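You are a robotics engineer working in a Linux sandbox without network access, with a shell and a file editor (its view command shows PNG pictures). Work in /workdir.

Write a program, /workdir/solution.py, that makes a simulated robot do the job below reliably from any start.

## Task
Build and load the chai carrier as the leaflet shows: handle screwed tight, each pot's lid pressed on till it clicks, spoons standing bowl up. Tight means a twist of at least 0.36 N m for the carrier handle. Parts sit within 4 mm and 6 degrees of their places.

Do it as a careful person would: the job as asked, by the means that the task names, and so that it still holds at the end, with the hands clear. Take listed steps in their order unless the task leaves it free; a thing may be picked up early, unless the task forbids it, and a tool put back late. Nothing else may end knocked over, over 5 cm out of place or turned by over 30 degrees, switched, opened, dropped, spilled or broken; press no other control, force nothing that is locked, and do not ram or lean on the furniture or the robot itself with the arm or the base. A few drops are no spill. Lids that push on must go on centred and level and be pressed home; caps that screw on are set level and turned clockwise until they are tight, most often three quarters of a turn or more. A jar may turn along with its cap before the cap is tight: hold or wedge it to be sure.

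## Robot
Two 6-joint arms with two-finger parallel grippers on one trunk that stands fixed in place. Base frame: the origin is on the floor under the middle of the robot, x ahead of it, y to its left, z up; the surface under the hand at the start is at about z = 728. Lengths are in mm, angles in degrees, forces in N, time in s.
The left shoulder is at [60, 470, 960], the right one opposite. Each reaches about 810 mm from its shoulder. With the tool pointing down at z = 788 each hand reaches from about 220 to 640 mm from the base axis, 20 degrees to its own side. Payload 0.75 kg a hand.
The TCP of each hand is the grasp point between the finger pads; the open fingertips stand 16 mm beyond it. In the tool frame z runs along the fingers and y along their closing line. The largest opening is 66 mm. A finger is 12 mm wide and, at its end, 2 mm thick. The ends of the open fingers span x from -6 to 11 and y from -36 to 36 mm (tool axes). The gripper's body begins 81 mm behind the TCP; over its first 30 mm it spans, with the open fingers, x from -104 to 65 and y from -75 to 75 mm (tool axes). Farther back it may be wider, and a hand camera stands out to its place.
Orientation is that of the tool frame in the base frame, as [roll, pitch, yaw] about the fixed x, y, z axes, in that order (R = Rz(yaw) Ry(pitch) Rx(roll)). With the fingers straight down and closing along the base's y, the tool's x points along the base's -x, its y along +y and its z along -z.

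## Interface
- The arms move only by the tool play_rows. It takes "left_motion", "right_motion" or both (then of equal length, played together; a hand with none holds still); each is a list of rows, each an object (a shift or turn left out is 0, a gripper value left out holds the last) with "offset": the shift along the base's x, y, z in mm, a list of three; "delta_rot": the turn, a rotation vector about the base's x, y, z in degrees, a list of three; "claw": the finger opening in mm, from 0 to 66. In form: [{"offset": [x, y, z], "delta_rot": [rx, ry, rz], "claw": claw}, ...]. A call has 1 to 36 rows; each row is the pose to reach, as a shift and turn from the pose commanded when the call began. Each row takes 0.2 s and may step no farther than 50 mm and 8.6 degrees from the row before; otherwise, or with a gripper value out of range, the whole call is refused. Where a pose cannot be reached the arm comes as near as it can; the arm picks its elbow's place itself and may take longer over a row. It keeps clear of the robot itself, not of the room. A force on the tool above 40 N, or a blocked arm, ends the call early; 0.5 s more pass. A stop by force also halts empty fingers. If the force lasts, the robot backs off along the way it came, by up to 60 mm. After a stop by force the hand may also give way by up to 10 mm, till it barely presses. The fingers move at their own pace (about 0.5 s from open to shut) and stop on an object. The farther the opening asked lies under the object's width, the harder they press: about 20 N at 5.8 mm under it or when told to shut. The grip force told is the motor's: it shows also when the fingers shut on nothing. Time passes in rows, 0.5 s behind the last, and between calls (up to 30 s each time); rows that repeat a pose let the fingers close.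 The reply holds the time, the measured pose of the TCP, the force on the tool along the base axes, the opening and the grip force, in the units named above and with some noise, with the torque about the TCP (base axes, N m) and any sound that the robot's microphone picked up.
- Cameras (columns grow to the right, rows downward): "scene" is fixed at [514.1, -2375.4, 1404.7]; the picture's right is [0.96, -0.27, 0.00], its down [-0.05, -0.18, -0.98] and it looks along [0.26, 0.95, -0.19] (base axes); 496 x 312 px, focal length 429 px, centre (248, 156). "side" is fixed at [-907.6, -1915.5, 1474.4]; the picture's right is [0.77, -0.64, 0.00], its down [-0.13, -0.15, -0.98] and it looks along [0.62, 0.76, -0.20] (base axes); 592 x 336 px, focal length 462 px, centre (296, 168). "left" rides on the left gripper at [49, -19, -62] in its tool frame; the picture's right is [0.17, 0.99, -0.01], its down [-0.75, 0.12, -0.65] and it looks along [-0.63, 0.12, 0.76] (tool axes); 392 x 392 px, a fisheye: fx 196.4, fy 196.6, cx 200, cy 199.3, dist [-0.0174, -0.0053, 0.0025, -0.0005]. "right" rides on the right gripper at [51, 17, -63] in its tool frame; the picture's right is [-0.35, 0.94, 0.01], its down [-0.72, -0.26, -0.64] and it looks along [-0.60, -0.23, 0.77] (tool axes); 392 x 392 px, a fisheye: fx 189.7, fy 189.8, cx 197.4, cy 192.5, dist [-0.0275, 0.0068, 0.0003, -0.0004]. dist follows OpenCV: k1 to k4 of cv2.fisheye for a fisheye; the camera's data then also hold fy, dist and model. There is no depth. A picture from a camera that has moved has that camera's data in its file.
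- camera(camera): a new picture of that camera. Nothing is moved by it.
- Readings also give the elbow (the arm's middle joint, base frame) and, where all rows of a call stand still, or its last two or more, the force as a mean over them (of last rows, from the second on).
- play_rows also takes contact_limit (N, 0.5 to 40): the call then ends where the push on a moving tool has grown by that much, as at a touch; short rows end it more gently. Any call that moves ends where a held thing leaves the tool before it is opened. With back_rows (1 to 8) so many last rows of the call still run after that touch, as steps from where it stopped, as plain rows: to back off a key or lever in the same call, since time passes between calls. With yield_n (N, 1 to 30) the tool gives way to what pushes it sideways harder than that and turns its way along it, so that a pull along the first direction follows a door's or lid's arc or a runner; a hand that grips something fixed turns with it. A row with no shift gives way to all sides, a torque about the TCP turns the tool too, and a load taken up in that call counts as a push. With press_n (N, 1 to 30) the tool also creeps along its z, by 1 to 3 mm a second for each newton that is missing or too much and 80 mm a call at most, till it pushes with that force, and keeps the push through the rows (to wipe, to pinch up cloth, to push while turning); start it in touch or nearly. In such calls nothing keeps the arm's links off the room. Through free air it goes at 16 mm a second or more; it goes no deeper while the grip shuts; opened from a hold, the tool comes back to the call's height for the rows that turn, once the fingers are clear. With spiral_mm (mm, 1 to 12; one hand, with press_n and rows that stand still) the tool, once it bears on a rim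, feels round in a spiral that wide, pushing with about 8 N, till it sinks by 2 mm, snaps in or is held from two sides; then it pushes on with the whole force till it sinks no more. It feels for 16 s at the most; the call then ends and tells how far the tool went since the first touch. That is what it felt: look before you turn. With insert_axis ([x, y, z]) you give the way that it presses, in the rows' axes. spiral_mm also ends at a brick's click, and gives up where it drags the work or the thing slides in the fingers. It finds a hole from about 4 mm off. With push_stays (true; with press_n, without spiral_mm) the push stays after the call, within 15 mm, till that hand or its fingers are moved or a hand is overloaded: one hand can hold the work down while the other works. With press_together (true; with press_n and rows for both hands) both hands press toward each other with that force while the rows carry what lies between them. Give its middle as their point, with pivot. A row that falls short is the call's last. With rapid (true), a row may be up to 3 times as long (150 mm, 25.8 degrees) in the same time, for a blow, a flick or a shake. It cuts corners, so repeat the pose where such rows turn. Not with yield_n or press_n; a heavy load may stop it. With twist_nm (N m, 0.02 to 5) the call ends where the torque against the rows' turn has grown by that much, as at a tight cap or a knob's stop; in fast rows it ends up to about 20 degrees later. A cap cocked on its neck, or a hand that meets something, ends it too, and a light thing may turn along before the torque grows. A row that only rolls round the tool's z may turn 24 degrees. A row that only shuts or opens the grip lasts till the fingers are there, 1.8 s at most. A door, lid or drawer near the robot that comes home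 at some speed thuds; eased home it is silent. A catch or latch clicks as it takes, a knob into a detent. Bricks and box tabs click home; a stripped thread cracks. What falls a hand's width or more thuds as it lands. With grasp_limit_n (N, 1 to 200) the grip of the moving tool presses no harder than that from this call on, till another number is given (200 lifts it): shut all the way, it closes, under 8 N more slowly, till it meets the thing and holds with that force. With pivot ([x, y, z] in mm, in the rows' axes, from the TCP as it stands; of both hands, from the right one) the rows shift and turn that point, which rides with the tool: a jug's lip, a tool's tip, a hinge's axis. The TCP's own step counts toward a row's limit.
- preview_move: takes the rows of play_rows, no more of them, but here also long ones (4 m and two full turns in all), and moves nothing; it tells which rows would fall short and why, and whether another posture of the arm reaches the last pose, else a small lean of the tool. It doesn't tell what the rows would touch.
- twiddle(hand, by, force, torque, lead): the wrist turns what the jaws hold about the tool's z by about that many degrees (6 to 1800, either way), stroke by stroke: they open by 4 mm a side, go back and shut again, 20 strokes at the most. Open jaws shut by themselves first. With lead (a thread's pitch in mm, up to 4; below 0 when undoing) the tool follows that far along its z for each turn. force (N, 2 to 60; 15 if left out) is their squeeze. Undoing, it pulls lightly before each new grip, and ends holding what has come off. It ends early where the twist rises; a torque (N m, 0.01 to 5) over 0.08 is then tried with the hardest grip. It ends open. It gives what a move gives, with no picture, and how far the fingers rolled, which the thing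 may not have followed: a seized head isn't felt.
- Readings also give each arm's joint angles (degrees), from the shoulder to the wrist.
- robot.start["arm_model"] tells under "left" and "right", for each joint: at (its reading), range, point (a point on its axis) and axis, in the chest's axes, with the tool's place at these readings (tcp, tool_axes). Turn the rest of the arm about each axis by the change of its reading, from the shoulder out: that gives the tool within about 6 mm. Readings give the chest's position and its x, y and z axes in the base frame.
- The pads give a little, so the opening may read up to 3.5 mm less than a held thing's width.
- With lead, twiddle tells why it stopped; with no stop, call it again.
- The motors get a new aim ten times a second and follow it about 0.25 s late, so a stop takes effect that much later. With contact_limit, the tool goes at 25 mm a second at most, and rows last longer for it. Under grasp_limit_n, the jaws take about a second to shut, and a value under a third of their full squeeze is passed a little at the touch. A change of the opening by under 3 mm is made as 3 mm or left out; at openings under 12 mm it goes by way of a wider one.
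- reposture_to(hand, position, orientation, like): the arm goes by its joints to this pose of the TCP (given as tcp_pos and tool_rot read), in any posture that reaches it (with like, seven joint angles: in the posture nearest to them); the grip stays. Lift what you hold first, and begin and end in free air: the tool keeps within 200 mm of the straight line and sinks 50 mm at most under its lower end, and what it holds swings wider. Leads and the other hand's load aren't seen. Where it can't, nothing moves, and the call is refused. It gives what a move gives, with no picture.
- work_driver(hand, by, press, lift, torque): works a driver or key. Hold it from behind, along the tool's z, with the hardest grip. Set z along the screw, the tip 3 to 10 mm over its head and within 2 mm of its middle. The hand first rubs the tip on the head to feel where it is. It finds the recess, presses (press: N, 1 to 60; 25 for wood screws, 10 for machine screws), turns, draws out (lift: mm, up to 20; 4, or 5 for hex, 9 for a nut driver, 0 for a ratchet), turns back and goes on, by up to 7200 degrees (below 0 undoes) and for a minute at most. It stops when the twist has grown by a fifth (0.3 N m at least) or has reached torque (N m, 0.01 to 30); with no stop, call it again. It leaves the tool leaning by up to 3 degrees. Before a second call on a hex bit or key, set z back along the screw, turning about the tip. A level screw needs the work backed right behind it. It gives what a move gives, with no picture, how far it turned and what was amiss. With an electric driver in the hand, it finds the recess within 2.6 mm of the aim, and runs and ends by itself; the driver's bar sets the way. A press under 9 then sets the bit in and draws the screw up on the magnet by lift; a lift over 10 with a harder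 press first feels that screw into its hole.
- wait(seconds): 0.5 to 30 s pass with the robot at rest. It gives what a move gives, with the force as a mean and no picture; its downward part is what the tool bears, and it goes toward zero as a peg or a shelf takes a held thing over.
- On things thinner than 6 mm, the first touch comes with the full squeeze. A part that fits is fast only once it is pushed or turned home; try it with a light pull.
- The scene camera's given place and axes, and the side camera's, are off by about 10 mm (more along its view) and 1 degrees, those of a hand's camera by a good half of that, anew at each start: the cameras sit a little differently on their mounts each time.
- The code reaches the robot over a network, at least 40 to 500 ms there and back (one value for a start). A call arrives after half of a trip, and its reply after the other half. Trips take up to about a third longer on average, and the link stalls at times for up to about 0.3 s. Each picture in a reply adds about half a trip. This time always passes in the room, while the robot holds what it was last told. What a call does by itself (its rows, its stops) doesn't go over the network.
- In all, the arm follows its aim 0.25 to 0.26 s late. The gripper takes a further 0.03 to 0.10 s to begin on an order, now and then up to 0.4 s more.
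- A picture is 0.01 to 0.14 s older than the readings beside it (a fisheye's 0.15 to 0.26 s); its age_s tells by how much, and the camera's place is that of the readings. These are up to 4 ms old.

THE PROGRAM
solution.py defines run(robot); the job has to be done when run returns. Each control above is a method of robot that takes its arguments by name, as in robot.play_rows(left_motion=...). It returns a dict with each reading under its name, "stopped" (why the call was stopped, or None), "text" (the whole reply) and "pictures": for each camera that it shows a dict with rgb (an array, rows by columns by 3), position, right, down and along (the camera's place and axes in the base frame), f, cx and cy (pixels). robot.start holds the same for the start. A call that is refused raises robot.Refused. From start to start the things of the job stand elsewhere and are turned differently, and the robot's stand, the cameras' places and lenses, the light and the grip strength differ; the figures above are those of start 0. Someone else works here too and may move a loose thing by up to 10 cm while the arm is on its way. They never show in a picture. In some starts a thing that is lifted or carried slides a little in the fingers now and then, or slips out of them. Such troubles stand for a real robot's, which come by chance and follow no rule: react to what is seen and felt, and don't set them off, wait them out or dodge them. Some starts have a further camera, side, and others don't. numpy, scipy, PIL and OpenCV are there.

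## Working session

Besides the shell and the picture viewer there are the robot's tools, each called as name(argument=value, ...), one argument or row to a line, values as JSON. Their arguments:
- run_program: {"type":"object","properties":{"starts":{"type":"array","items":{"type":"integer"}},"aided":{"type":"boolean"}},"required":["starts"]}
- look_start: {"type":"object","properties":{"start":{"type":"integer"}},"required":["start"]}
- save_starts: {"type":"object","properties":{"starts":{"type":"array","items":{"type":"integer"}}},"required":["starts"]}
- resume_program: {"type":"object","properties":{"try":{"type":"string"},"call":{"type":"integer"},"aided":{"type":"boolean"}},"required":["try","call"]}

Start 0 reads:
clock: 0.0
left_tcp_pos: [339.1, 102.8, 979.5]
left_tool_rot: [179.3, -0.4, 180.0]
left_wrist_force: [-1.5, 0.5, 0.0]
left_torque: [-0.02, 0.02, 0.0]
left_gripper_width: 66.0
left_grip_force: 0.0
left_joint angles: [52.8, 21.8, 0.0, 75.4, 0.0, 83.7, 52.7]
left_elbow: [161.0, 337.0, 1216.9]
right_tcp_pos: [434.9, -268.3, 973.8]
right_tool_rot: [-179.5, -0.6, 180.0]
right_wrist_force: [-0.2, 0.2, 0.0]
right_torque: [0.01, 0.01, 0.01]
right_gripper_width: 66.0
right_grip_force: 0.0
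right_joint angles: [28.3, 14.9, 0.0, 86.8, -0.1, 79.1, 28.2]
right_elbow: [178.9, -406.0, 1234.9]
chest position: [-0.3, 0.1, 960.0]
chest axes: [[1.0, 0.0, 0.0], [0.0, 1.0, 0.0], [0.0, 0.0, 1.0]]
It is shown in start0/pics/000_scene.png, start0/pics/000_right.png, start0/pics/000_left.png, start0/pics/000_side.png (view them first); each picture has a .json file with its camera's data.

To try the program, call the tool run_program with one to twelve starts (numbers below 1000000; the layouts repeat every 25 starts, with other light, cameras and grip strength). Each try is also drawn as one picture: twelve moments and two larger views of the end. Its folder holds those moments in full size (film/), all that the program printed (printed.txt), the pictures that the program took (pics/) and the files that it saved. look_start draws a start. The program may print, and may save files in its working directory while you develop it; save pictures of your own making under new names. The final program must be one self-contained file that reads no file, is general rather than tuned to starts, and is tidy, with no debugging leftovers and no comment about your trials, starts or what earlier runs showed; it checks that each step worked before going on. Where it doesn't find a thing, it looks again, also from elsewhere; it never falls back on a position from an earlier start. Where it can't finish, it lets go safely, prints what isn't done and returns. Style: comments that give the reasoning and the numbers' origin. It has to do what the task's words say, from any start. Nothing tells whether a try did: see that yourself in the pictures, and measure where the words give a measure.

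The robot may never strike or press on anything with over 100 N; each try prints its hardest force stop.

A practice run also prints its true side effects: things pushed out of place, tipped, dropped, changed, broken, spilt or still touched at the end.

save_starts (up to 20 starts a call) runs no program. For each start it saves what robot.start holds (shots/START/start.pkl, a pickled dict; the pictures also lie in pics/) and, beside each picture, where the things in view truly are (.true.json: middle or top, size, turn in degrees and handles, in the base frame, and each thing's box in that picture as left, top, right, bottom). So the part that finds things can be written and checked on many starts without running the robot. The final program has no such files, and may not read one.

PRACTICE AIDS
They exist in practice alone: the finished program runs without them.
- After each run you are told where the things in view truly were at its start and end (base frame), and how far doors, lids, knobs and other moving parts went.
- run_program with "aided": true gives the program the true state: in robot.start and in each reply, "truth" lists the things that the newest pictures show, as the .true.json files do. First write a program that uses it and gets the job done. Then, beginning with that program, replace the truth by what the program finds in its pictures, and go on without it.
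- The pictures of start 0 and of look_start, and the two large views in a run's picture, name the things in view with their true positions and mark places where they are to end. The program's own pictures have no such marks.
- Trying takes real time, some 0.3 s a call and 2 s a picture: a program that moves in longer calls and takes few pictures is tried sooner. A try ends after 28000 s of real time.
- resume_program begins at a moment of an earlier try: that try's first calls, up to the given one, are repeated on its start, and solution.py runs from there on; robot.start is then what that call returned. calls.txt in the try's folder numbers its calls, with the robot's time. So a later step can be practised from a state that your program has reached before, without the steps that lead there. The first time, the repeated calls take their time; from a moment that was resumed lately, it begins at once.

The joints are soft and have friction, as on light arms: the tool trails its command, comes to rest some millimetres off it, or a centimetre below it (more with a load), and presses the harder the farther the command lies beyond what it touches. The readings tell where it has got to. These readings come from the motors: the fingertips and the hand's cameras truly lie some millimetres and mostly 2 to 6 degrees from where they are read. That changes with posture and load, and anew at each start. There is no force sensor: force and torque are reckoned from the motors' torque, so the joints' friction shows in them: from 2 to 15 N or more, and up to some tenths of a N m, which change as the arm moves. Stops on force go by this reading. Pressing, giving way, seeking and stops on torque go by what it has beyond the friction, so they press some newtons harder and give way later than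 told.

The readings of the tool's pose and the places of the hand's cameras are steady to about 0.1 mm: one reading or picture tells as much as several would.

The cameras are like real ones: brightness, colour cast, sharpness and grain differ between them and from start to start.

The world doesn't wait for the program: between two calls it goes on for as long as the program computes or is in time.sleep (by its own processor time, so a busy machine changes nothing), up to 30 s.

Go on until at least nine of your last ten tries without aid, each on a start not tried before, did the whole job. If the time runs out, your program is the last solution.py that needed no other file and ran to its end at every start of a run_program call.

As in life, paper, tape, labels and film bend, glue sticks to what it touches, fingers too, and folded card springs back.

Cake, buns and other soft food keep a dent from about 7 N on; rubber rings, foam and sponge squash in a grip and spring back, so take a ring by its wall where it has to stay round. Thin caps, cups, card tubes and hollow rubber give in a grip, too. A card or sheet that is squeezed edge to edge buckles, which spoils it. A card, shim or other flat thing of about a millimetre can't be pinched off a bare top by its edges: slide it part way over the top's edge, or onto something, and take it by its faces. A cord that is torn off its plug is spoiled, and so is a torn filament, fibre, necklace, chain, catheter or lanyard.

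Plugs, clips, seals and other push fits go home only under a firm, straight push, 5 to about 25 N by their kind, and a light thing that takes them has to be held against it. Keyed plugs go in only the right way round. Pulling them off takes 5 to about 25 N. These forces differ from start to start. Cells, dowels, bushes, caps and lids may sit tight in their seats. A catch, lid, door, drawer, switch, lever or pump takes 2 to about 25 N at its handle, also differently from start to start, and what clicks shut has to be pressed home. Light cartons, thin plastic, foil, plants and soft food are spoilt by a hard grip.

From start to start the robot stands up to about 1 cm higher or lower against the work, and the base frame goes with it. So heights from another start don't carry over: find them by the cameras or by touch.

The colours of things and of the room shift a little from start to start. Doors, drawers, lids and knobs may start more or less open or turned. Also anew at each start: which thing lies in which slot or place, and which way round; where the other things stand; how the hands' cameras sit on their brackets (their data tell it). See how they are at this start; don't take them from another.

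```bash
cd /workdir && ls -laR . | head -50 && for f in start0/pics/*.json; do echo $f; cat $f; echo; done; nproc; free -g; python3 -V
```

```text
.:
total 16
drwxr-xr-x  4 agent agent 4096 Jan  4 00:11 .
drwxr-xr-x 22 root  root  4096 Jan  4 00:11 ..
drwxr-xr-x  2 agent agent 4096 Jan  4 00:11 pics
drwxr-xr-x  3 agent agent 4096 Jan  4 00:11 start0

./pics:
total 8
drwxr-xr-x 2 agent agent 4096 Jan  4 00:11 .
drwxr-xr-x 4 agent agent 4096 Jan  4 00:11 ..

./start0:
total 12
drwxr-xr-x 3 agent agent 4096 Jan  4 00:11 .
drwxr-xr-x 4 agent agent 4096 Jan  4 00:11 ..
drwxr-xr-x 2 agent agent 4096 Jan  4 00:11 pics

./start0/pics:
total 1120
drwxr-xr-x 2 agent agent   4096 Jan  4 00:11 .
drwxr-xr-x 3 agent agent   4096 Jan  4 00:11 ..
-rw-r--r-- 1 agent agent    272 Jan  1  1970 000_left.json
-rw-r--r-- 1 agent agent 221911 Jan  1  1970 000_left.png
-rw-r--r-- 1 agent agent    276 Jan  1  1970 000_right.json
-rw-r--r-- 1 agent agent 248208 Jan  1  1970 000_right.png
-rw-r--r-- 1 agent agent    198 Jan  1  1970 000_scene.json
-rw-r--r-- 1 agent agent 306074 Jan  1  1970 000_scene.png
-rw-r--r-- 1 agent agent    198 Jan  1  1970 000_side.json
-rw-r--r-- 1 agent agent 339323 Jan  1  1970 000_side.png
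start0/pics/000_left.json
{"position": [291.2, 82.2, 1042.8], "right": [-0.1671, 0.9856, 0.0264], "down": [0.7592, 0.1116, 0.6412], "along": [0.6291, 0.1272, -0.7669], "f": 196.4, "cx": 200.0, "cy": 199.3, "fy": 196.6, "dist": [-0.0174, -0.0053, 0.0025, -0.0005], "model": "fisheye", "age_s": 0.19}
start0/pics/000_right.json
{"position": [385.5, -248.9, 1037.6], "right": [0.3483, 0.9371, -0.0187], "down": [0.7264, -0.2573, 0.6374], "along": [0.5924, -0.2357, -0.7703], "f": 189.7, "cx": 197.4, "cy": 192.5, "fy": 189.8, "dist": [-0.0275, 0.0068, 0.0003, -0.0004], "model": "fisheye", "age_s": 0.238}
start0/pics/000_scene.json
{"position": [514.1, -2375.4, 1404.7], "right": [0.9642, -0.2653, 0.0], "down": [-0.0507, -0.1841, -0.9816], "along": [0.2604, 0.9464, -0.1909], "f": 428.6, "cx": 248.0, "cy": 156.0, "age_s": 0.103}
start0/pics/000_side.json
{"position": [-907.6, -1915.5, 1474.4], "right": [0.771, -0.6368, 0.0], "down": [-0.1278, -0.1547, -0.9797], "along": [0.6238, 0.7554, -0.2007], "f": 461.6, "cx": 296.0, "cy": 168.0, "age_s": 0.097}
2
               total        used        free      shared  buff/cache   available
Mem:               3           0           3           0           0           3
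Swap:              0           0           0
Python 3.13.15
```

View /workdir/start0/pics/000_scene.png

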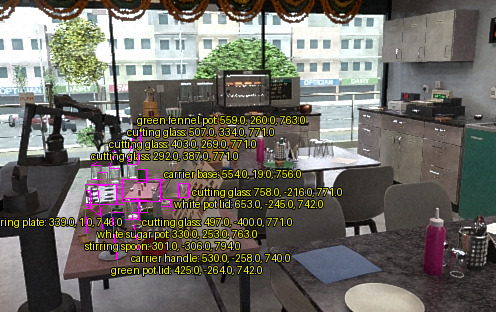

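View /workdir/start0/pics/000_right.png

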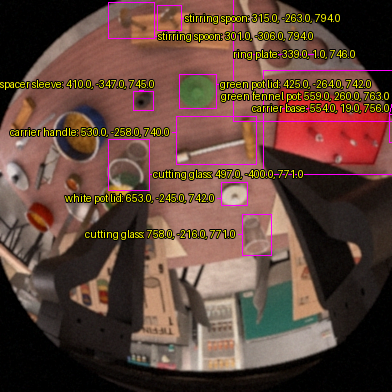

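View /workdir/start0/pics/000_left.png

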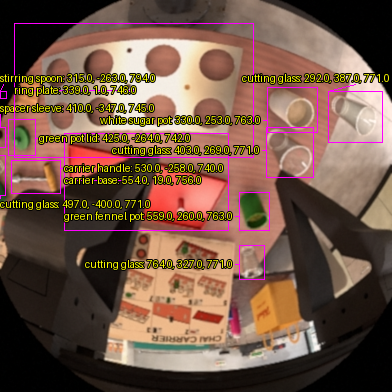

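View /workdir/start0/pics/000_side.png

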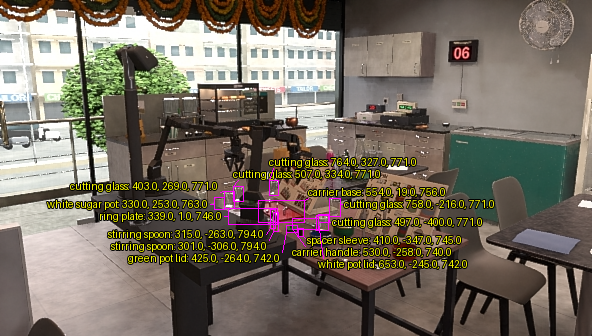

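save_starts(
  starts=[0,1,2,3,4,5,6,7,8,9,10,11,12,13,14,15,16,17,18,19],
)

```text
shots/0: start.pkl, pics/000_scene.true.json, pics/000_right.true.json, pics/000_left.true.json, pics/000_side.true.json
shots/1: start.pkl, pics/000_scene.true.json, pics/000_right.true.json, pics/000_left.true.json, pics/000_side.true.json
shots/2: start.pkl, pics/000_scene.true.json, pics/000_right.true.json, pics/000_left.true.json, pics/000_side.true.json
shots/3: start.pkl, pics/000_scene.true.json, pics/000_right.true.json, pics/000_left.true.json, pics/000_side.true.json
shots/4: start.pkl, pics/000_scene.true.json, pics/000_right.true.json, pics/000_left.true.json, pics/000_side.true.json
shots/5: start.pkl, pics/000_scene.true.json, pics/000_right.true.json, pics/000_left.true.json, pics/000_side.true.json
shots/6: start.pkl, pics/000_scene.true.json, pics/000_right.true.json, pics/000_left.true.json, pics/000_side.true.json
shots/7: start.pkl, pics/000_scene.true.json, pics/000_right.true.json, pics/000_left.true.json, pics/000_side.true.json
shots/8: start.pkl, pics/000_scene.true.json, pics/000_right.true.json, pics/000_left.true.json, pics/000_side.true.json
shots/9: start.pkl, pics/000_scene.true.json, pics/000_right.true.json, pics/000_left.true.json, pics/000_side.true.json
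shots/10: start.pkl, pics/000_scene.true.json, pics/000_right.true.json, pics/000_left.true.json, pics/000_side.true.json
shots/11: start.pkl, pics/000_scene.true.json, pics/000_right.true.json, pics/000_left.true.json, pics/000_side.true.json
shots/12: start.pkl, pics/000_scene.true.json, pics/000_right.true.json, pics/000_left.true.json, pics/000_side.true.json
shots/13: start.pkl, pics/000_scene.true.json, pics/000_right.true.json, pics/000_left.true.json, pics/000_side.true.json
shots/14: start.pkl, pics/000_scene.true.json, pics/000_right.true.json, pics/000_left.true.json, pics/000_side.true.json
shots/15: start.pkl, pics/000_scene.true.json, pics/000_right.true.json, pics/000_left.true.json, pics/000_side.true.json
shots/16: start.pkl, pics/000_scene.true.json, pics/000_right.true.json, pics/000_left.true.json, pics/000_side.true.json
shots/17: start.pkl, pics/000_scene.true.json, pics/000_right.true.json, pics/000_left.true.json, pics/000_side.true.json
shots/18: start.pkl, pics/000_scene.true.json, pics/000_right.true.json, pics/000_left.true.json, pics/000_side.true.json
shots/19: start.pkl, pics/000_scene.true.json, pics/000_right.true.json, pics/000_left.true.json, pics/000_side.true.json
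```

save_starts(
  starts=[20,21,22,23,24,25,26,27],
)

```text
shots/20: start.pkl, pics/000_scene.true.json, pics/000_right.true.json, pics/000_left.true.json, pics/000_side.true.json
shots/21: start.pkl, pics/000_scene.true.json, pics/000_right.true.json, pics/000_left.true.json, pics/000_side.true.json
shots/22: start.pkl, pics/000_scene.true.json, pics/000_right.true.json, pics/000_left.true.json, pics/000_side.true.json
shots/23: start.pkl, pics/000_scene.true.json, pics/000_right.true.json, pics/000_left.true.json, pics/000_side.true.json
shots/24: start.pkl, pics/000_scene.true.json, pics/000_right.true.json, pics/000_left.true.json, pics/000_side.true.json
shots/25: start.pkl, pics/000_scene.true.json, pics/000_right.true.json, pics/000_left.true.json, pics/000_side.true.json
shots/26: start.pkl, pics/000_scene.true.json, pics/000_right.true.json, pics/000_left.true.json, pics/000_side.true.json
shots/27: start.pkl, pics/000_scene.true.json, pics/000_right.true.json, pics/000_left.true.json, pics/000_side.true.json
```

look_start(
  start=1,
)

```text
clock: 0.0
left_tcp_pos: [376.8, 180.3, 969.0]
left_tool_rot: [179.5, -0.6, 180.0]
left_wrist_force: [-0.3, 0.0, -0.1]
left_torque: [-0.03, -0.06, 0.02]
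left_gripper_width: 65.9
left_grip_force: 0.1
left_joint angles: [42.4, 15.8, 0.0, 86.5, 0.1, 78.6, 42.3]
left_elbow: [163.0, 376.0, 1232.2]
right_tcp_pos: [330.2, -127.9, 1035.8]
right_tool_rot: [-179.3, -0.6, -180.0]
right_wrist_force: [0.4, -0.6, 0.7]
right_torque: [0.02, -0.01, 0.0]
right_gripper_width: 65.9
right_grip_force: 0.0
right_joint angles: [51.7, 15.8, 0.0, 73.6, 0.0, 91.5, 51.6]
right_elbow: [146.0, -361.1, 1232.3]
chest position: [-0.1, 0.1, 959.9]
chest axes: [[1.0, 0.0, 0.0], [0.0, 1.0, 0.0], [0.0, 0.0, 1.0]]
pictures: runs/003_start1/pics/000_scene.png, runs/003_start1/pics/000_right.png, runs/003_start1/pics/000_left.png, runs/003_start1/pics/000_side.png
```

```bash
cd /workdir && for f in shots/0/pics/*.true.json; do echo $f; cat $f; echo; done; ls shots/0/pics; python3 -c "
import pickle
d=pickle.load(open('shots/0/start.pkl','rb'))
for k,v in d.items():
    if k!='pictures': print(k,v)
for k,v in d['pictures'].items(): print(k,{a:(b if a!='rgb' else b.shape) for a,b in v.items()})
"; pip list 2>/dev/null
```

```text
shots/0/pics/000_left.true.json
{"time_s": 0.0, "things": [{"name": "carrier base", "centre": [554.0, 19.0, 756.0], "size": [330.0, 154.0, 56.0], "yaw": -101.0, "tilt": 0, "foot_top_z": [728.0, 784.0], "box": [64, 133, 228, 230]}, {"name": "spacer sleeve", "centre": [410.0, -347.0, 745.0], "size": [22.0, 22.0, 34.0], "yaw": -123.0, "tilt": 0, "foot_top_z": [728.0, 762.0], "box": [-12, 127, 5, 147]}, {"name": "ring plate", "centre": [339.0, 1.0, 746.0], "size": [324.0, 148.0, 3.0], "yaw": 92.0, "tilt": 0, "foot_top_z": [744.0, 747.0], "box": [14, 23, 253, 157]}, {"name": "cutting glass", "centre": [497.0, -400.0, 771.0], "size": [58.0, 55.0, 85.0], "yaw": -138.0, "tilt": 0, "foot_top_z": [728.0, 814.0], "box": [-17, 155, 5, 195]}, {"name":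 "cutting glass", "centre": [292.0, 387.0, 771.0], "size": [58.0, 55.0, 85.0], "yaw": -138.0, "tilt": 0, "foot_top_z": [728.0, 814.0], "box": [328, 91, 382, 142]}, {"name": "cutting glass", "centre": [403.0, 269.0, 771.0], "size": [58.0, 55.0, 85.0], "yaw": 19.0, "tilt": 0, "foot_top_z": [728.0, 814.0], "box": [266, 127, 313, 177]}, {"name": "cutting glass", "centre": [507.0, 334.0, 771.0], "size": [58.0, 55.0, 85.0], "yaw": -68.0, "tilt": 0, "foot_top_z": [728.0, 814.0]}, {"name": "cutting glass", "centre": [764.0, 327.0, 771.0], "size": [58.0, 55.0, 85.0], "yaw": -46.0, "tilt": 0, "foot_top_z": [728.0, 814.0], "box": [239, 245, 264, 279]}, {"name": "cutting glass", "centre": [758.0, -216.0, 771.0], "size": [58.0, 55.0, 85.0], "yaw": 13.0, "tilt": 0, "foot_top_z": [728.0, 814.0]}, {"name": "white sugar pot", "centre": [330.0, 253.0, 763.0], "size": [50.0, 50.0, 70.0], "yaw": 76.0, "tilt": 0, "foot_top_z": [728.0, 798.0], "box": [267, 87, 317, 132]}, {"name": "green fennel pot", "centre": [559.0, 260.0, 763.0], "size": [50.0, 50.0, 70.0], "yaw": -41.0, "tilt": 0, "foot_top_z": [728.0, 798.0], "box": [239, 192, 269, 230]}, {"name": "stirring spoon", "centre": [315.0, -263.0, 794.0], "size": [24.0, 8.0, 120.0], "yaw": 116.0, "tilt": 0, "foot_top_z": [734.0, 854.0], "box": [0, 91, 6, 98]}, {"name": "stirring spoon", "centre": [301.0, -306.0, 794.0], "size": [24.0, 8.0, 120.0], "yaw": 159.0, "tilt": 1, "foot_top_z": [734.0, 855.0]}, {"name": "carrier handle", "centre": [530.0, -258.0, 740.0], "size": [80.0, 26.0, 142.0], "yaw": 180.0, "tilt": 91, "foot_top_z": [726.0, 755.0], "box": [11, 160, 60, 193]}, {"name": "white pot lid", "centre": [653.0, -245.0, 742.0], "size": [56.0, 56.0, 27.0], "yaw": -159.0, "tilt": 0, "foot_top_z": [728.0, 755.0]}, {"name": "green pot lid", "centre":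 [425.0, -264.0, 742.0], "size": [56.0, 56.0, 27.0], "yaw": -17.0, "tilt": 0, "foot_top_z": [728.0, 755.0], "box": [8, 119, 35, 155]}]}
shots/0/pics/000_right.true.json
{"time_s": 0.0, "things": [{"name": "carrier base", "centre": [554.0, 19.0, 756.0], "size": [330.0, 154.0, 56.0], "yaw": -101.0, "tilt": 0, "foot_top_z": [728.0, 784.0], "box": [263, 70, 400, 174]}, {"name": "spacer sleeve", "centre": [410.0, -347.0, 745.0], "size": [22.0, 22.0, 34.0], "yaw": -123.0, "tilt": 0, "foot_top_z": [728.0, 762.0], "box": [133, 91, 153, 110]}, {"name": "ring plate", "centre": [339.0, 1.0, 746.0], "size": [324.0, 148.0, 3.0], "yaw": 92.0, "tilt": 0, "foot_top_z": [744.0, 747.0], "box": [233, -15, 399, 121]}, {"name": "cutting glass", "centre": [497.0, -400.0, 771.0], "size": [58.0, 55.0, 85.0], "yaw": -138.0, "tilt": 0, "foot_top_z": [728.0, 814.0], "box": [108, 139, 149, 190]}, {"name": "cutting glass", "centre": [292.0, 387.0, 771.0], "size": [58.0, 55.0, 85.0], "yaw": -138.0, "tilt": 0, "foot_top_z": [728.0, 814.0]}, {"name": "cutting glass", "centre": [403.0, 269.0, 771.0], "size": [58.0, 55.0, 85.0], "yaw": 19.0, "tilt": 0, "foot_top_z": [728.0, 814.0]}, {"name": "cutting glass", "centre": [507.0, 334.0, 771.0], "size": [58.0, 55.0, 85.0], "yaw": -68.0, "tilt": 0, "foot_top_z": [728.0, 814.0]}, {"name": "cutting glass", "centre": [764.0, 327.0, 771.0], "size": [58.0, 55.0, 85.0], "yaw": -46.0, "tilt": 0, "foot_top_z": [728.0, 814.0]}, {"name": "cutting glass", "centre": [758.0, -216.0, 771.0], "size": [58.0, 55.0, 85.0], "yaw": 13.0, "tilt": 0, "foot_top_z": [728.0, 814.0], "box": [242, 214, 271, 255]}, {"name": "white sugar pot", "centre": [330.0, 253.0, 763.0], "size": [50.0, 50.0, 70.0], "yaw": 76.0, "tilt": 0, "foot_top_z": [728.0, 798.0]}, {"name": "green fennel pot", "centre":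 [559.0, 260.0, 763.0], "size": [50.0, 50.0, 70.0], "yaw": -41.0, "tilt": 0, "foot_top_z": [728.0, 798.0], "box": [389, 114, 403, 142]}, {"name": "stirring spoon", "centre": [315.0, -263.0, 794.0], "size": [24.0, 8.0, 120.0], "yaw": 116.0, "tilt": 0, "foot_top_z": [734.0, 854.0], "box": [157, 5, 181, 30]}, {"name": "stirring spoon", "centre": [301.0, -306.0, 794.0], "size": [24.0, 8.0, 120.0], "yaw": 159.0, "tilt": 1, "foot_top_z": [734.0, 855.0], "box": [108, 2, 154, 38]}, {"name": "carrier handle", "centre": [530.0, -258.0, 740.0], "size": [80.0, 26.0, 142.0], "yaw": 180.0, "tilt": 91, "foot_top_z": [726.0, 755.0], "box": [176, 116, 256, 164]}, {"name": "white pot lid", "centre": [653.0, -245.0, 742.0], "size": [56.0, 56.0, 27.0], "yaw": -159.0, "tilt": 0, "foot_top_z": [728.0, 755.0], "box": [221, 182, 247, 205]}, {"name": "green pot lid", "centre": [425.0, -264.0, 742.0], "size": [56.0, 56.0, 27.0], "yaw": -17.0, "tilt": 0, "foot_top_z": [728.0, 755.0], "box": [179, 74, 216, 108]}]}
shots/0/pics/000_scene.true.json
{"time_s": 0.0, "things": [{"name": "carrier base", "centre": [554.0, 19.0, 756.0], "size": [330.0, 154.0, 56.0], "yaw": -101.0, "tilt": 0, "foot_top_z": [728.0, 784.0], "box": [122, 179, 160, 201]}, {"name": "spacer sleeve", "centre": [410.0, -347.0, 745.0], "size": [22.0, 22.0, 34.0], "yaw": -123.0, "tilt": 0, "foot_top_z": [728.0, 762.0]}, {"name": "ring plate", "centre": [339.0, 1.0, 746.0], "size": [324.0, 148.0, 3.0], "yaw": 92.0, "tilt": 0, "foot_top_z": [744.0, 747.0], "box": [85, 184, 116, 204]}, {"name": "cutting glass", "centre": [497.0, -400.0, 771.0], "size": [58.0, 55.0, 85.0], "yaw": -138.0, "tilt": 0, "foot_top_z": [728.0, 814.0], "box": [125, 198, 138, 219]}, {"name": "cutting glass", "centre": [292.0, 387.0, 771.0], "size": [58.0, 55.0, 85.0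], "yaw": -138.0, "tilt": 0, "foot_top_z": [728.0, 814.0], "box": [91, 165, 101, 179]}, {"name": "cutting glass", "centre": [403.0, 269.0, 771.0], "size": [58.0, 55.0, 85.0], "yaw": 19.0, "tilt": 0, "foot_top_z": [728.0, 814.0], "box": [109, 168, 119, 184]}, {"name": "cutting glass", "centre": [507.0, 334.0, 771.0], "size": [58.0, 55.0, 85.0], "yaw": -68.0, "tilt": 0, "foot_top_z": [728.0, 814.0], "box": [127, 164, 137, 179]}, {"name": "cutting glass", "centre": [764.0, 327.0, 771.0], "size": [58.0, 55.0, 85.0], "yaw": -46.0, "tilt": 0, "foot_top_z": [728.0, 814.0]}, {"name": "cutting glass", "centre": [758.0, -216.0, 771.0], "size": [58.0, 55.0, 85.0], "yaw": 13.0, "tilt": 0, "foot_top_z": [728.0, 814.0], "box": [178, 183, 188, 197]}, {"name": "white sugar pot", "centre": [330.0, 253.0, 763.0], "size": [50.0, 50.0, 70.0], "yaw": 76.0, "tilt": 0, "foot_top_z": [728.0, 798.0], "box": [97, 172, 107, 185]}, {"name": "green fennel pot", "centre": [559.0, 260.0, 763.0], "size": [50.0, 50.0, 70.0], "yaw": -41.0, "tilt": 0, "foot_top_z": [728.0, 798.0], "box": [137, 169, 146, 182]}, {"name": "stirring spoon", "centre": [315.0, -263.0, 794.0], "size": [24.0, 8.0, 120.0], "yaw": 116.0, "tilt": 0, "foot_top_z": [734.0, 854.0]}, {"name": "stirring spoon", "centre": [301.0, -306.0, 794.0], "size": [24.0, 8.0, 120.0], "yaw": 159.0, "tilt": 1, "foot_top_z": [734.0, 855.0], "box": [85, 190, 90, 208]}, {"name": "carrier handle", "centre": [530.0, -258.0, 740.0], "size": [80.0, 26.0, 142.0], "yaw": 180.0, "tilt": 91, "foot_top_z": [726.0, 755.0], "box": [131, 200, 147, 212]}, {"name": "white pot lid", "centre": [653.0, -245.0, 742.0], "size": [56.0, 56.0, 27.0], "yaw": -159.0, "tilt": 0, "foot_top_z": [728.0, 755.0], "box": [161, 199, 170, 206]}, {"name": "green pot lid", "centre": [425.0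, -264.0, 742.0], "size": [56.0, 56.0, 27.0], "yaw": -17.0, "tilt": 0, "foot_top_z": [728.0, 755.0], "box": [111, 204, 123, 212]}]}
shots/0/pics/000_side.true.json
{"time_s": 0.0, "things": [{"name": "carrier base", "centre": [554.0, 19.0, 756.0], "size": [330.0, 154.0, 56.0], "yaw": -101.0, "tilt": 0, "foot_top_z": [728.0, 784.0], "box": [258, 200, 304, 222]}, {"name": "spacer sleeve", "centre": [410.0, -347.0, 745.0], "size": [22.0, 22.0, 34.0], "yaw": -123.0, "tilt": 0, "foot_top_z": [728.0, 762.0], "box": [298, 228, 303, 236]}, {"name": "ring plate", "centre": [339.0, 1.0, 746.0], "size": [324.0, 148.0, 3.0], "yaw": 92.0, "tilt": 0, "foot_top_z": [744.0, 747.0], "box": [228, 208, 277, 224]}, {"name": "cutting glass", "centre": [497.0, -400.0, 771.0], "size": [58.0, 55.0, 85.0], "yaw": -138.0, "tilt": 0, "foot_top_z": [728.0, 814.0], "box": [316, 215, 328, 230]}, {"name": "cutting glass", "centre": [292.0, 387.0, 771.0], "size": [58.0, 55.0, 85.0], "yaw": -138.0, "tilt": 0, "foot_top_z": [728.0, 814.0]}, {"name": "cutting glass", "centre": [403.0, 269.0, 771.0], "size": [58.0, 55.0, 85.0], "yaw": 19.0, "tilt": 0, "foot_top_z": [728.0, 814.0], "box": [224, 191, 234, 208]}, {"name": "cutting glass", "centre": [507.0, 334.0, 771.0], "size": [58.0, 55.0, 85.0], "yaw": -68.0, "tilt": 0, "foot_top_z": [728.0, 814.0], "box": [233, 186, 243, 201]}, {"name": "cutting glass", "centre": [764.0, 327.0, 771.0], "size": [58.0, 55.0, 85.0], "yaw": -46.0, "tilt": 0, "foot_top_z": [728.0, 814.0], "box": [269, 180, 278, 195]}, {"name": "cutting glass", "centre": [758.0, -216.0, 771.0], "size": [58.0, 55.0, 85.0], "yaw": 13.0, "tilt": 0, "foot_top_z": [728.0, 814.0], "box": [329, 198, 340, 216]}, {"name": "white sugar pot", "centre": [330.0, 253.0, 763.0], "size": [50.0, 50.0, 70.0], "yaw":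 76.0, "tilt": 0, "foot_top_z": [728.0, 798.0], "box": [214, 197, 224, 209]}, {"name": "green fennel pot", "centre": [559.0, 260.0, 763.0], "size": [50.0, 50.0, 70.0], "yaw": -41.0, "tilt": 0, "foot_top_z": [728.0, 798.0]}, {"name": "stirring spoon", "centre": [315.0, -263.0, 794.0], "size": [24.0, 8.0, 120.0], "yaw": 116.0, "tilt": 0, "foot_top_z": [734.0, 854.0], "box": [270, 209, 275, 228]}, {"name": "stirring spoon", "centre": [301.0, -306.0, 794.0], "size": [24.0, 8.0, 120.0], "yaw": 159.0, "tilt": 1, "foot_top_z": [734.0, 855.0], "box": [273, 212, 278, 231]}, {"name": "carrier handle", "centre": [530.0, -258.0, 740.0], "size": [80.0, 26.0, 142.0], "yaw": 180.0, "tilt": 91, "foot_top_z": [726.0, 755.0], "box": [292, 218, 318, 229]}, {"name": "white pot lid", "centre": [653.0, -245.0, 742.0], "size": [56.0, 56.0, 27.0], "yaw": -159.0, "tilt": 0, "foot_top_z": [728.0, 755.0], "box": [318, 214, 329, 222]}, {"name": "green pot lid", "centre": [425.0, -264.0, 742.0], "size": [56.0, 56.0, 27.0], "yaw": -17.0, "tilt": 0, "foot_top_z": [728.0, 755.0], "box": [286, 225, 297, 232]}]}
000_left.json
000_left.png
000_left.true.json
000_right.json
000_right.png
000_right.true.json
000_scene.json
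000_scene.png
000_scene.true.json
000_side.json
000_side.png
000_side.true.json
stopped None
text clock: 0.0
left_tcp_pos: [339.1, 102.8, 979.5]
left_tool_rot: [179.3, -0.4, 180.0]
left_wrist_force: [-1.5, 0.5, 0.0]
left_torque: [-0.02, 0.02, 0.0]
left_gripper_width: 66.0
left_grip_force: 0.0
left_joint angles: [52.8, 21.8, 0.0, 75.4, 0.0, 83.7, 52.7]
left_elbow: [161.0, 337.0, 1216.9]
right_tcp_pos: [434.9, -268.3, 973.8]
right_tool_rot: [-179.5, -0.6, 180.0]
right_wrist_force: [-0.2, 0.2, 0.0]
right_torque: [0.01, 0.01, 0.01]
right_gripper_width: 66.0
right_grip_force: 0.0
right_joint angles: [28.3, 14.9, 0.0, 86.8, -0.1, 79.1, 28.2]
right_elbow: [178.9, -406.0, 1234.9]
chest position: [-0.3, 0.1, 960.0]
chest axes: [[1.0, 0.0, 0.0], [0.0, 1.0, 0.0], [0.0, 0.0, 1.0]]
clock 0.0
left_tcp_pos [339.1, 102.8, 979.5]
left_tool_rot [179.3, -0.4, 180.0]
left_wrist_force [-1.5, 0.5, 0.0]
left_torque [-0.02, 0.02, 0.0]
left_gripper_width 66.0
left_grip_force 0.0
left_joint angles [52.8, 21.8, 0.0, 75.4, 0.0, 83.7, 52.7]
left_elbow [161.0, 337.0, 1216.9]
right_tcp_pos [434.9, -268.3, 973.8]
right_tool_rot [-179.5, -0.6, 180.0]
right_wrist_force [-0.2, 0.2, 0.0]
right_torque [0.01, 0.01, 0.01]
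right_gripper_width 66.0
right_grip_force 0.0
right_joint angles [28.3, 14.9, 0.0, 86.8, -0.1, 79.1, 28.2]
right_elbow [178.9, -406.0, 1234.9]
chest position [-0.3, 0.1, 960.0]
chest axes [[1.0, 0.0, 0.0], [0.0, 1.0, 0.0], [0.0, 0.0, 1.0]]
arm_model {'left': {'at': [52.8, 21.76, 0.0, 75.41, -0.04, 83.66, 52.74], 'range': [[-175.0, 175.0], [-104.0, 70.0], [0.0, 0.0], [2.0, 178.0], [-175.0, 175.0], [-105.0, 126.0], [-175.0, 175.0]], 'point': [[60.0, 470.0, -48.0], [60.0, 470.0, 0.0], [60.0, 470.0, 0.0], [160.7, 337.4, 256.5], [280.7, 179.3, 231.6], [340.7, 100.3, 219.1], [339.8, 101.5, 114.3]], 'axis': [[0.0, 0.0, -1.0], [0.7965, 0.6046, 0.0], [0.0, 0.0, 0.0], [0.7965, 0.6046, 0.0], [-0.5999, 0.7903, 0.1249], [0.7966, 0.6046, 0.0006], [0.0083, -0.0119, 0.9999]], 'slides': [False, False, False, False, False, False, False], 'tcp': [339.1, 102.7, 19.4], 'tool_axes': [[-1.0, 0.0003, 0.0075], [0.0004, 0.9999, 0.0119], [-0.0075, 0.0119, -0.9999]]}, 'right': {'at': [28.32, 14.91, 0.0, 86.8, -0.08, 79.11, 28.25], 'range': [[-175.0, 175.0], [-104.0, 70.0], [0.0, 0.0], [2.0, 178.0], [-175.0, 175.0], [-105.0, 126.0], [-175.0, 175.0]], 'point': [[60.0, -470.0, -48.1], [60.0, -470.0, 0.0], [60.0, -470.0, 0.0], [178.6, -406.1, 274.6], [351.0, -313.2, 234.0], [437.2, -266.7, 213.7], [436.0, -267.6, 109.0]], 'axis': [[0.0, 0.0, 1.0], [-0.4744, 0.8803, 0.0], [0.0, 0.0, 0.0], [-0.4744, 0.8803, 0.0], [0.862, 0.4645, -0.2029], [-0.4746, 0.8802, -0.0014], [-0.0118, -0.008, -0.9999]], 'slides': [False, False, False, False, False, False, False], 'tcp': [434.9, -268.3, 14.0], 'tool_axes': [[-0.9999, -0.0007, 0.011], [-0.0008, 1.0, -0.008], [-0.011, -0.008, -0.9999]]}}
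scene {'position': array([  514.1, -2375.4,  1404.7]), 'right': array([ 0.9642, -0.2653,  0.    ]), 'down': array([-0.0507, -0.1841, -0.9816]), 'along': array([ 0.2604,  0.9464, -0.1909]), 'f': 428.6, 'cx': 248.0, 'cy': 156.0, 'age_s': 0.103, 'rgb': (312, 496, 3)}
right {'position': array([ 385.5, -248.9, 1037.6]), 'right': array([ 0.3483,  0.9371, -0.0187]), 'down': array([ 0.7264, -0.2573,  0.6374]), 'along': array([ 0.5924, -0.2357, -0.7703]), 'f': 189.7, 'cx': 197.4, 'cy': 192.5, 'fy': 189.8, 'dist': array([-0.0275,  0.0068,  0.0003, -0.0004]), 'model': 'fisheye', 'age_s': 0.238, 'rgb': (392, 392, 3)}
left {'position': array([ 291.2,   82.2, 1042.8]), 'right': array([-0.1671,  0.9856,  0.0264]), 'down': array([0.7592, 0.1116, 0.6412]), 'along': array([ 0.6291,  0.1272, -0.7669]), 'f': 196.4, 'cx': 200.0, 'cy': 199.3, 'fy': 196.6, 'dist': array([-0.0174, -0.0053,  0.0025, -0.0005]), 'model': 'fisheye', 'age_s': 0.19, 'rgb': (392, 392, 3)}
side {'position': array([ -907.6, -1915.5,  1474.4]), 'right': array([ 0.771 , -0.6368,  0.    ]), 'down': array([-0.1278, -0.1547, -0.9797]), 'along': array([ 0.6238,  0.7554, -0.2007]), 'f': 461.6, 'cx': 296.0, 'cy': 168.0, 'age_s': 0.097, 'rgb': (336, 592, 3)}
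```

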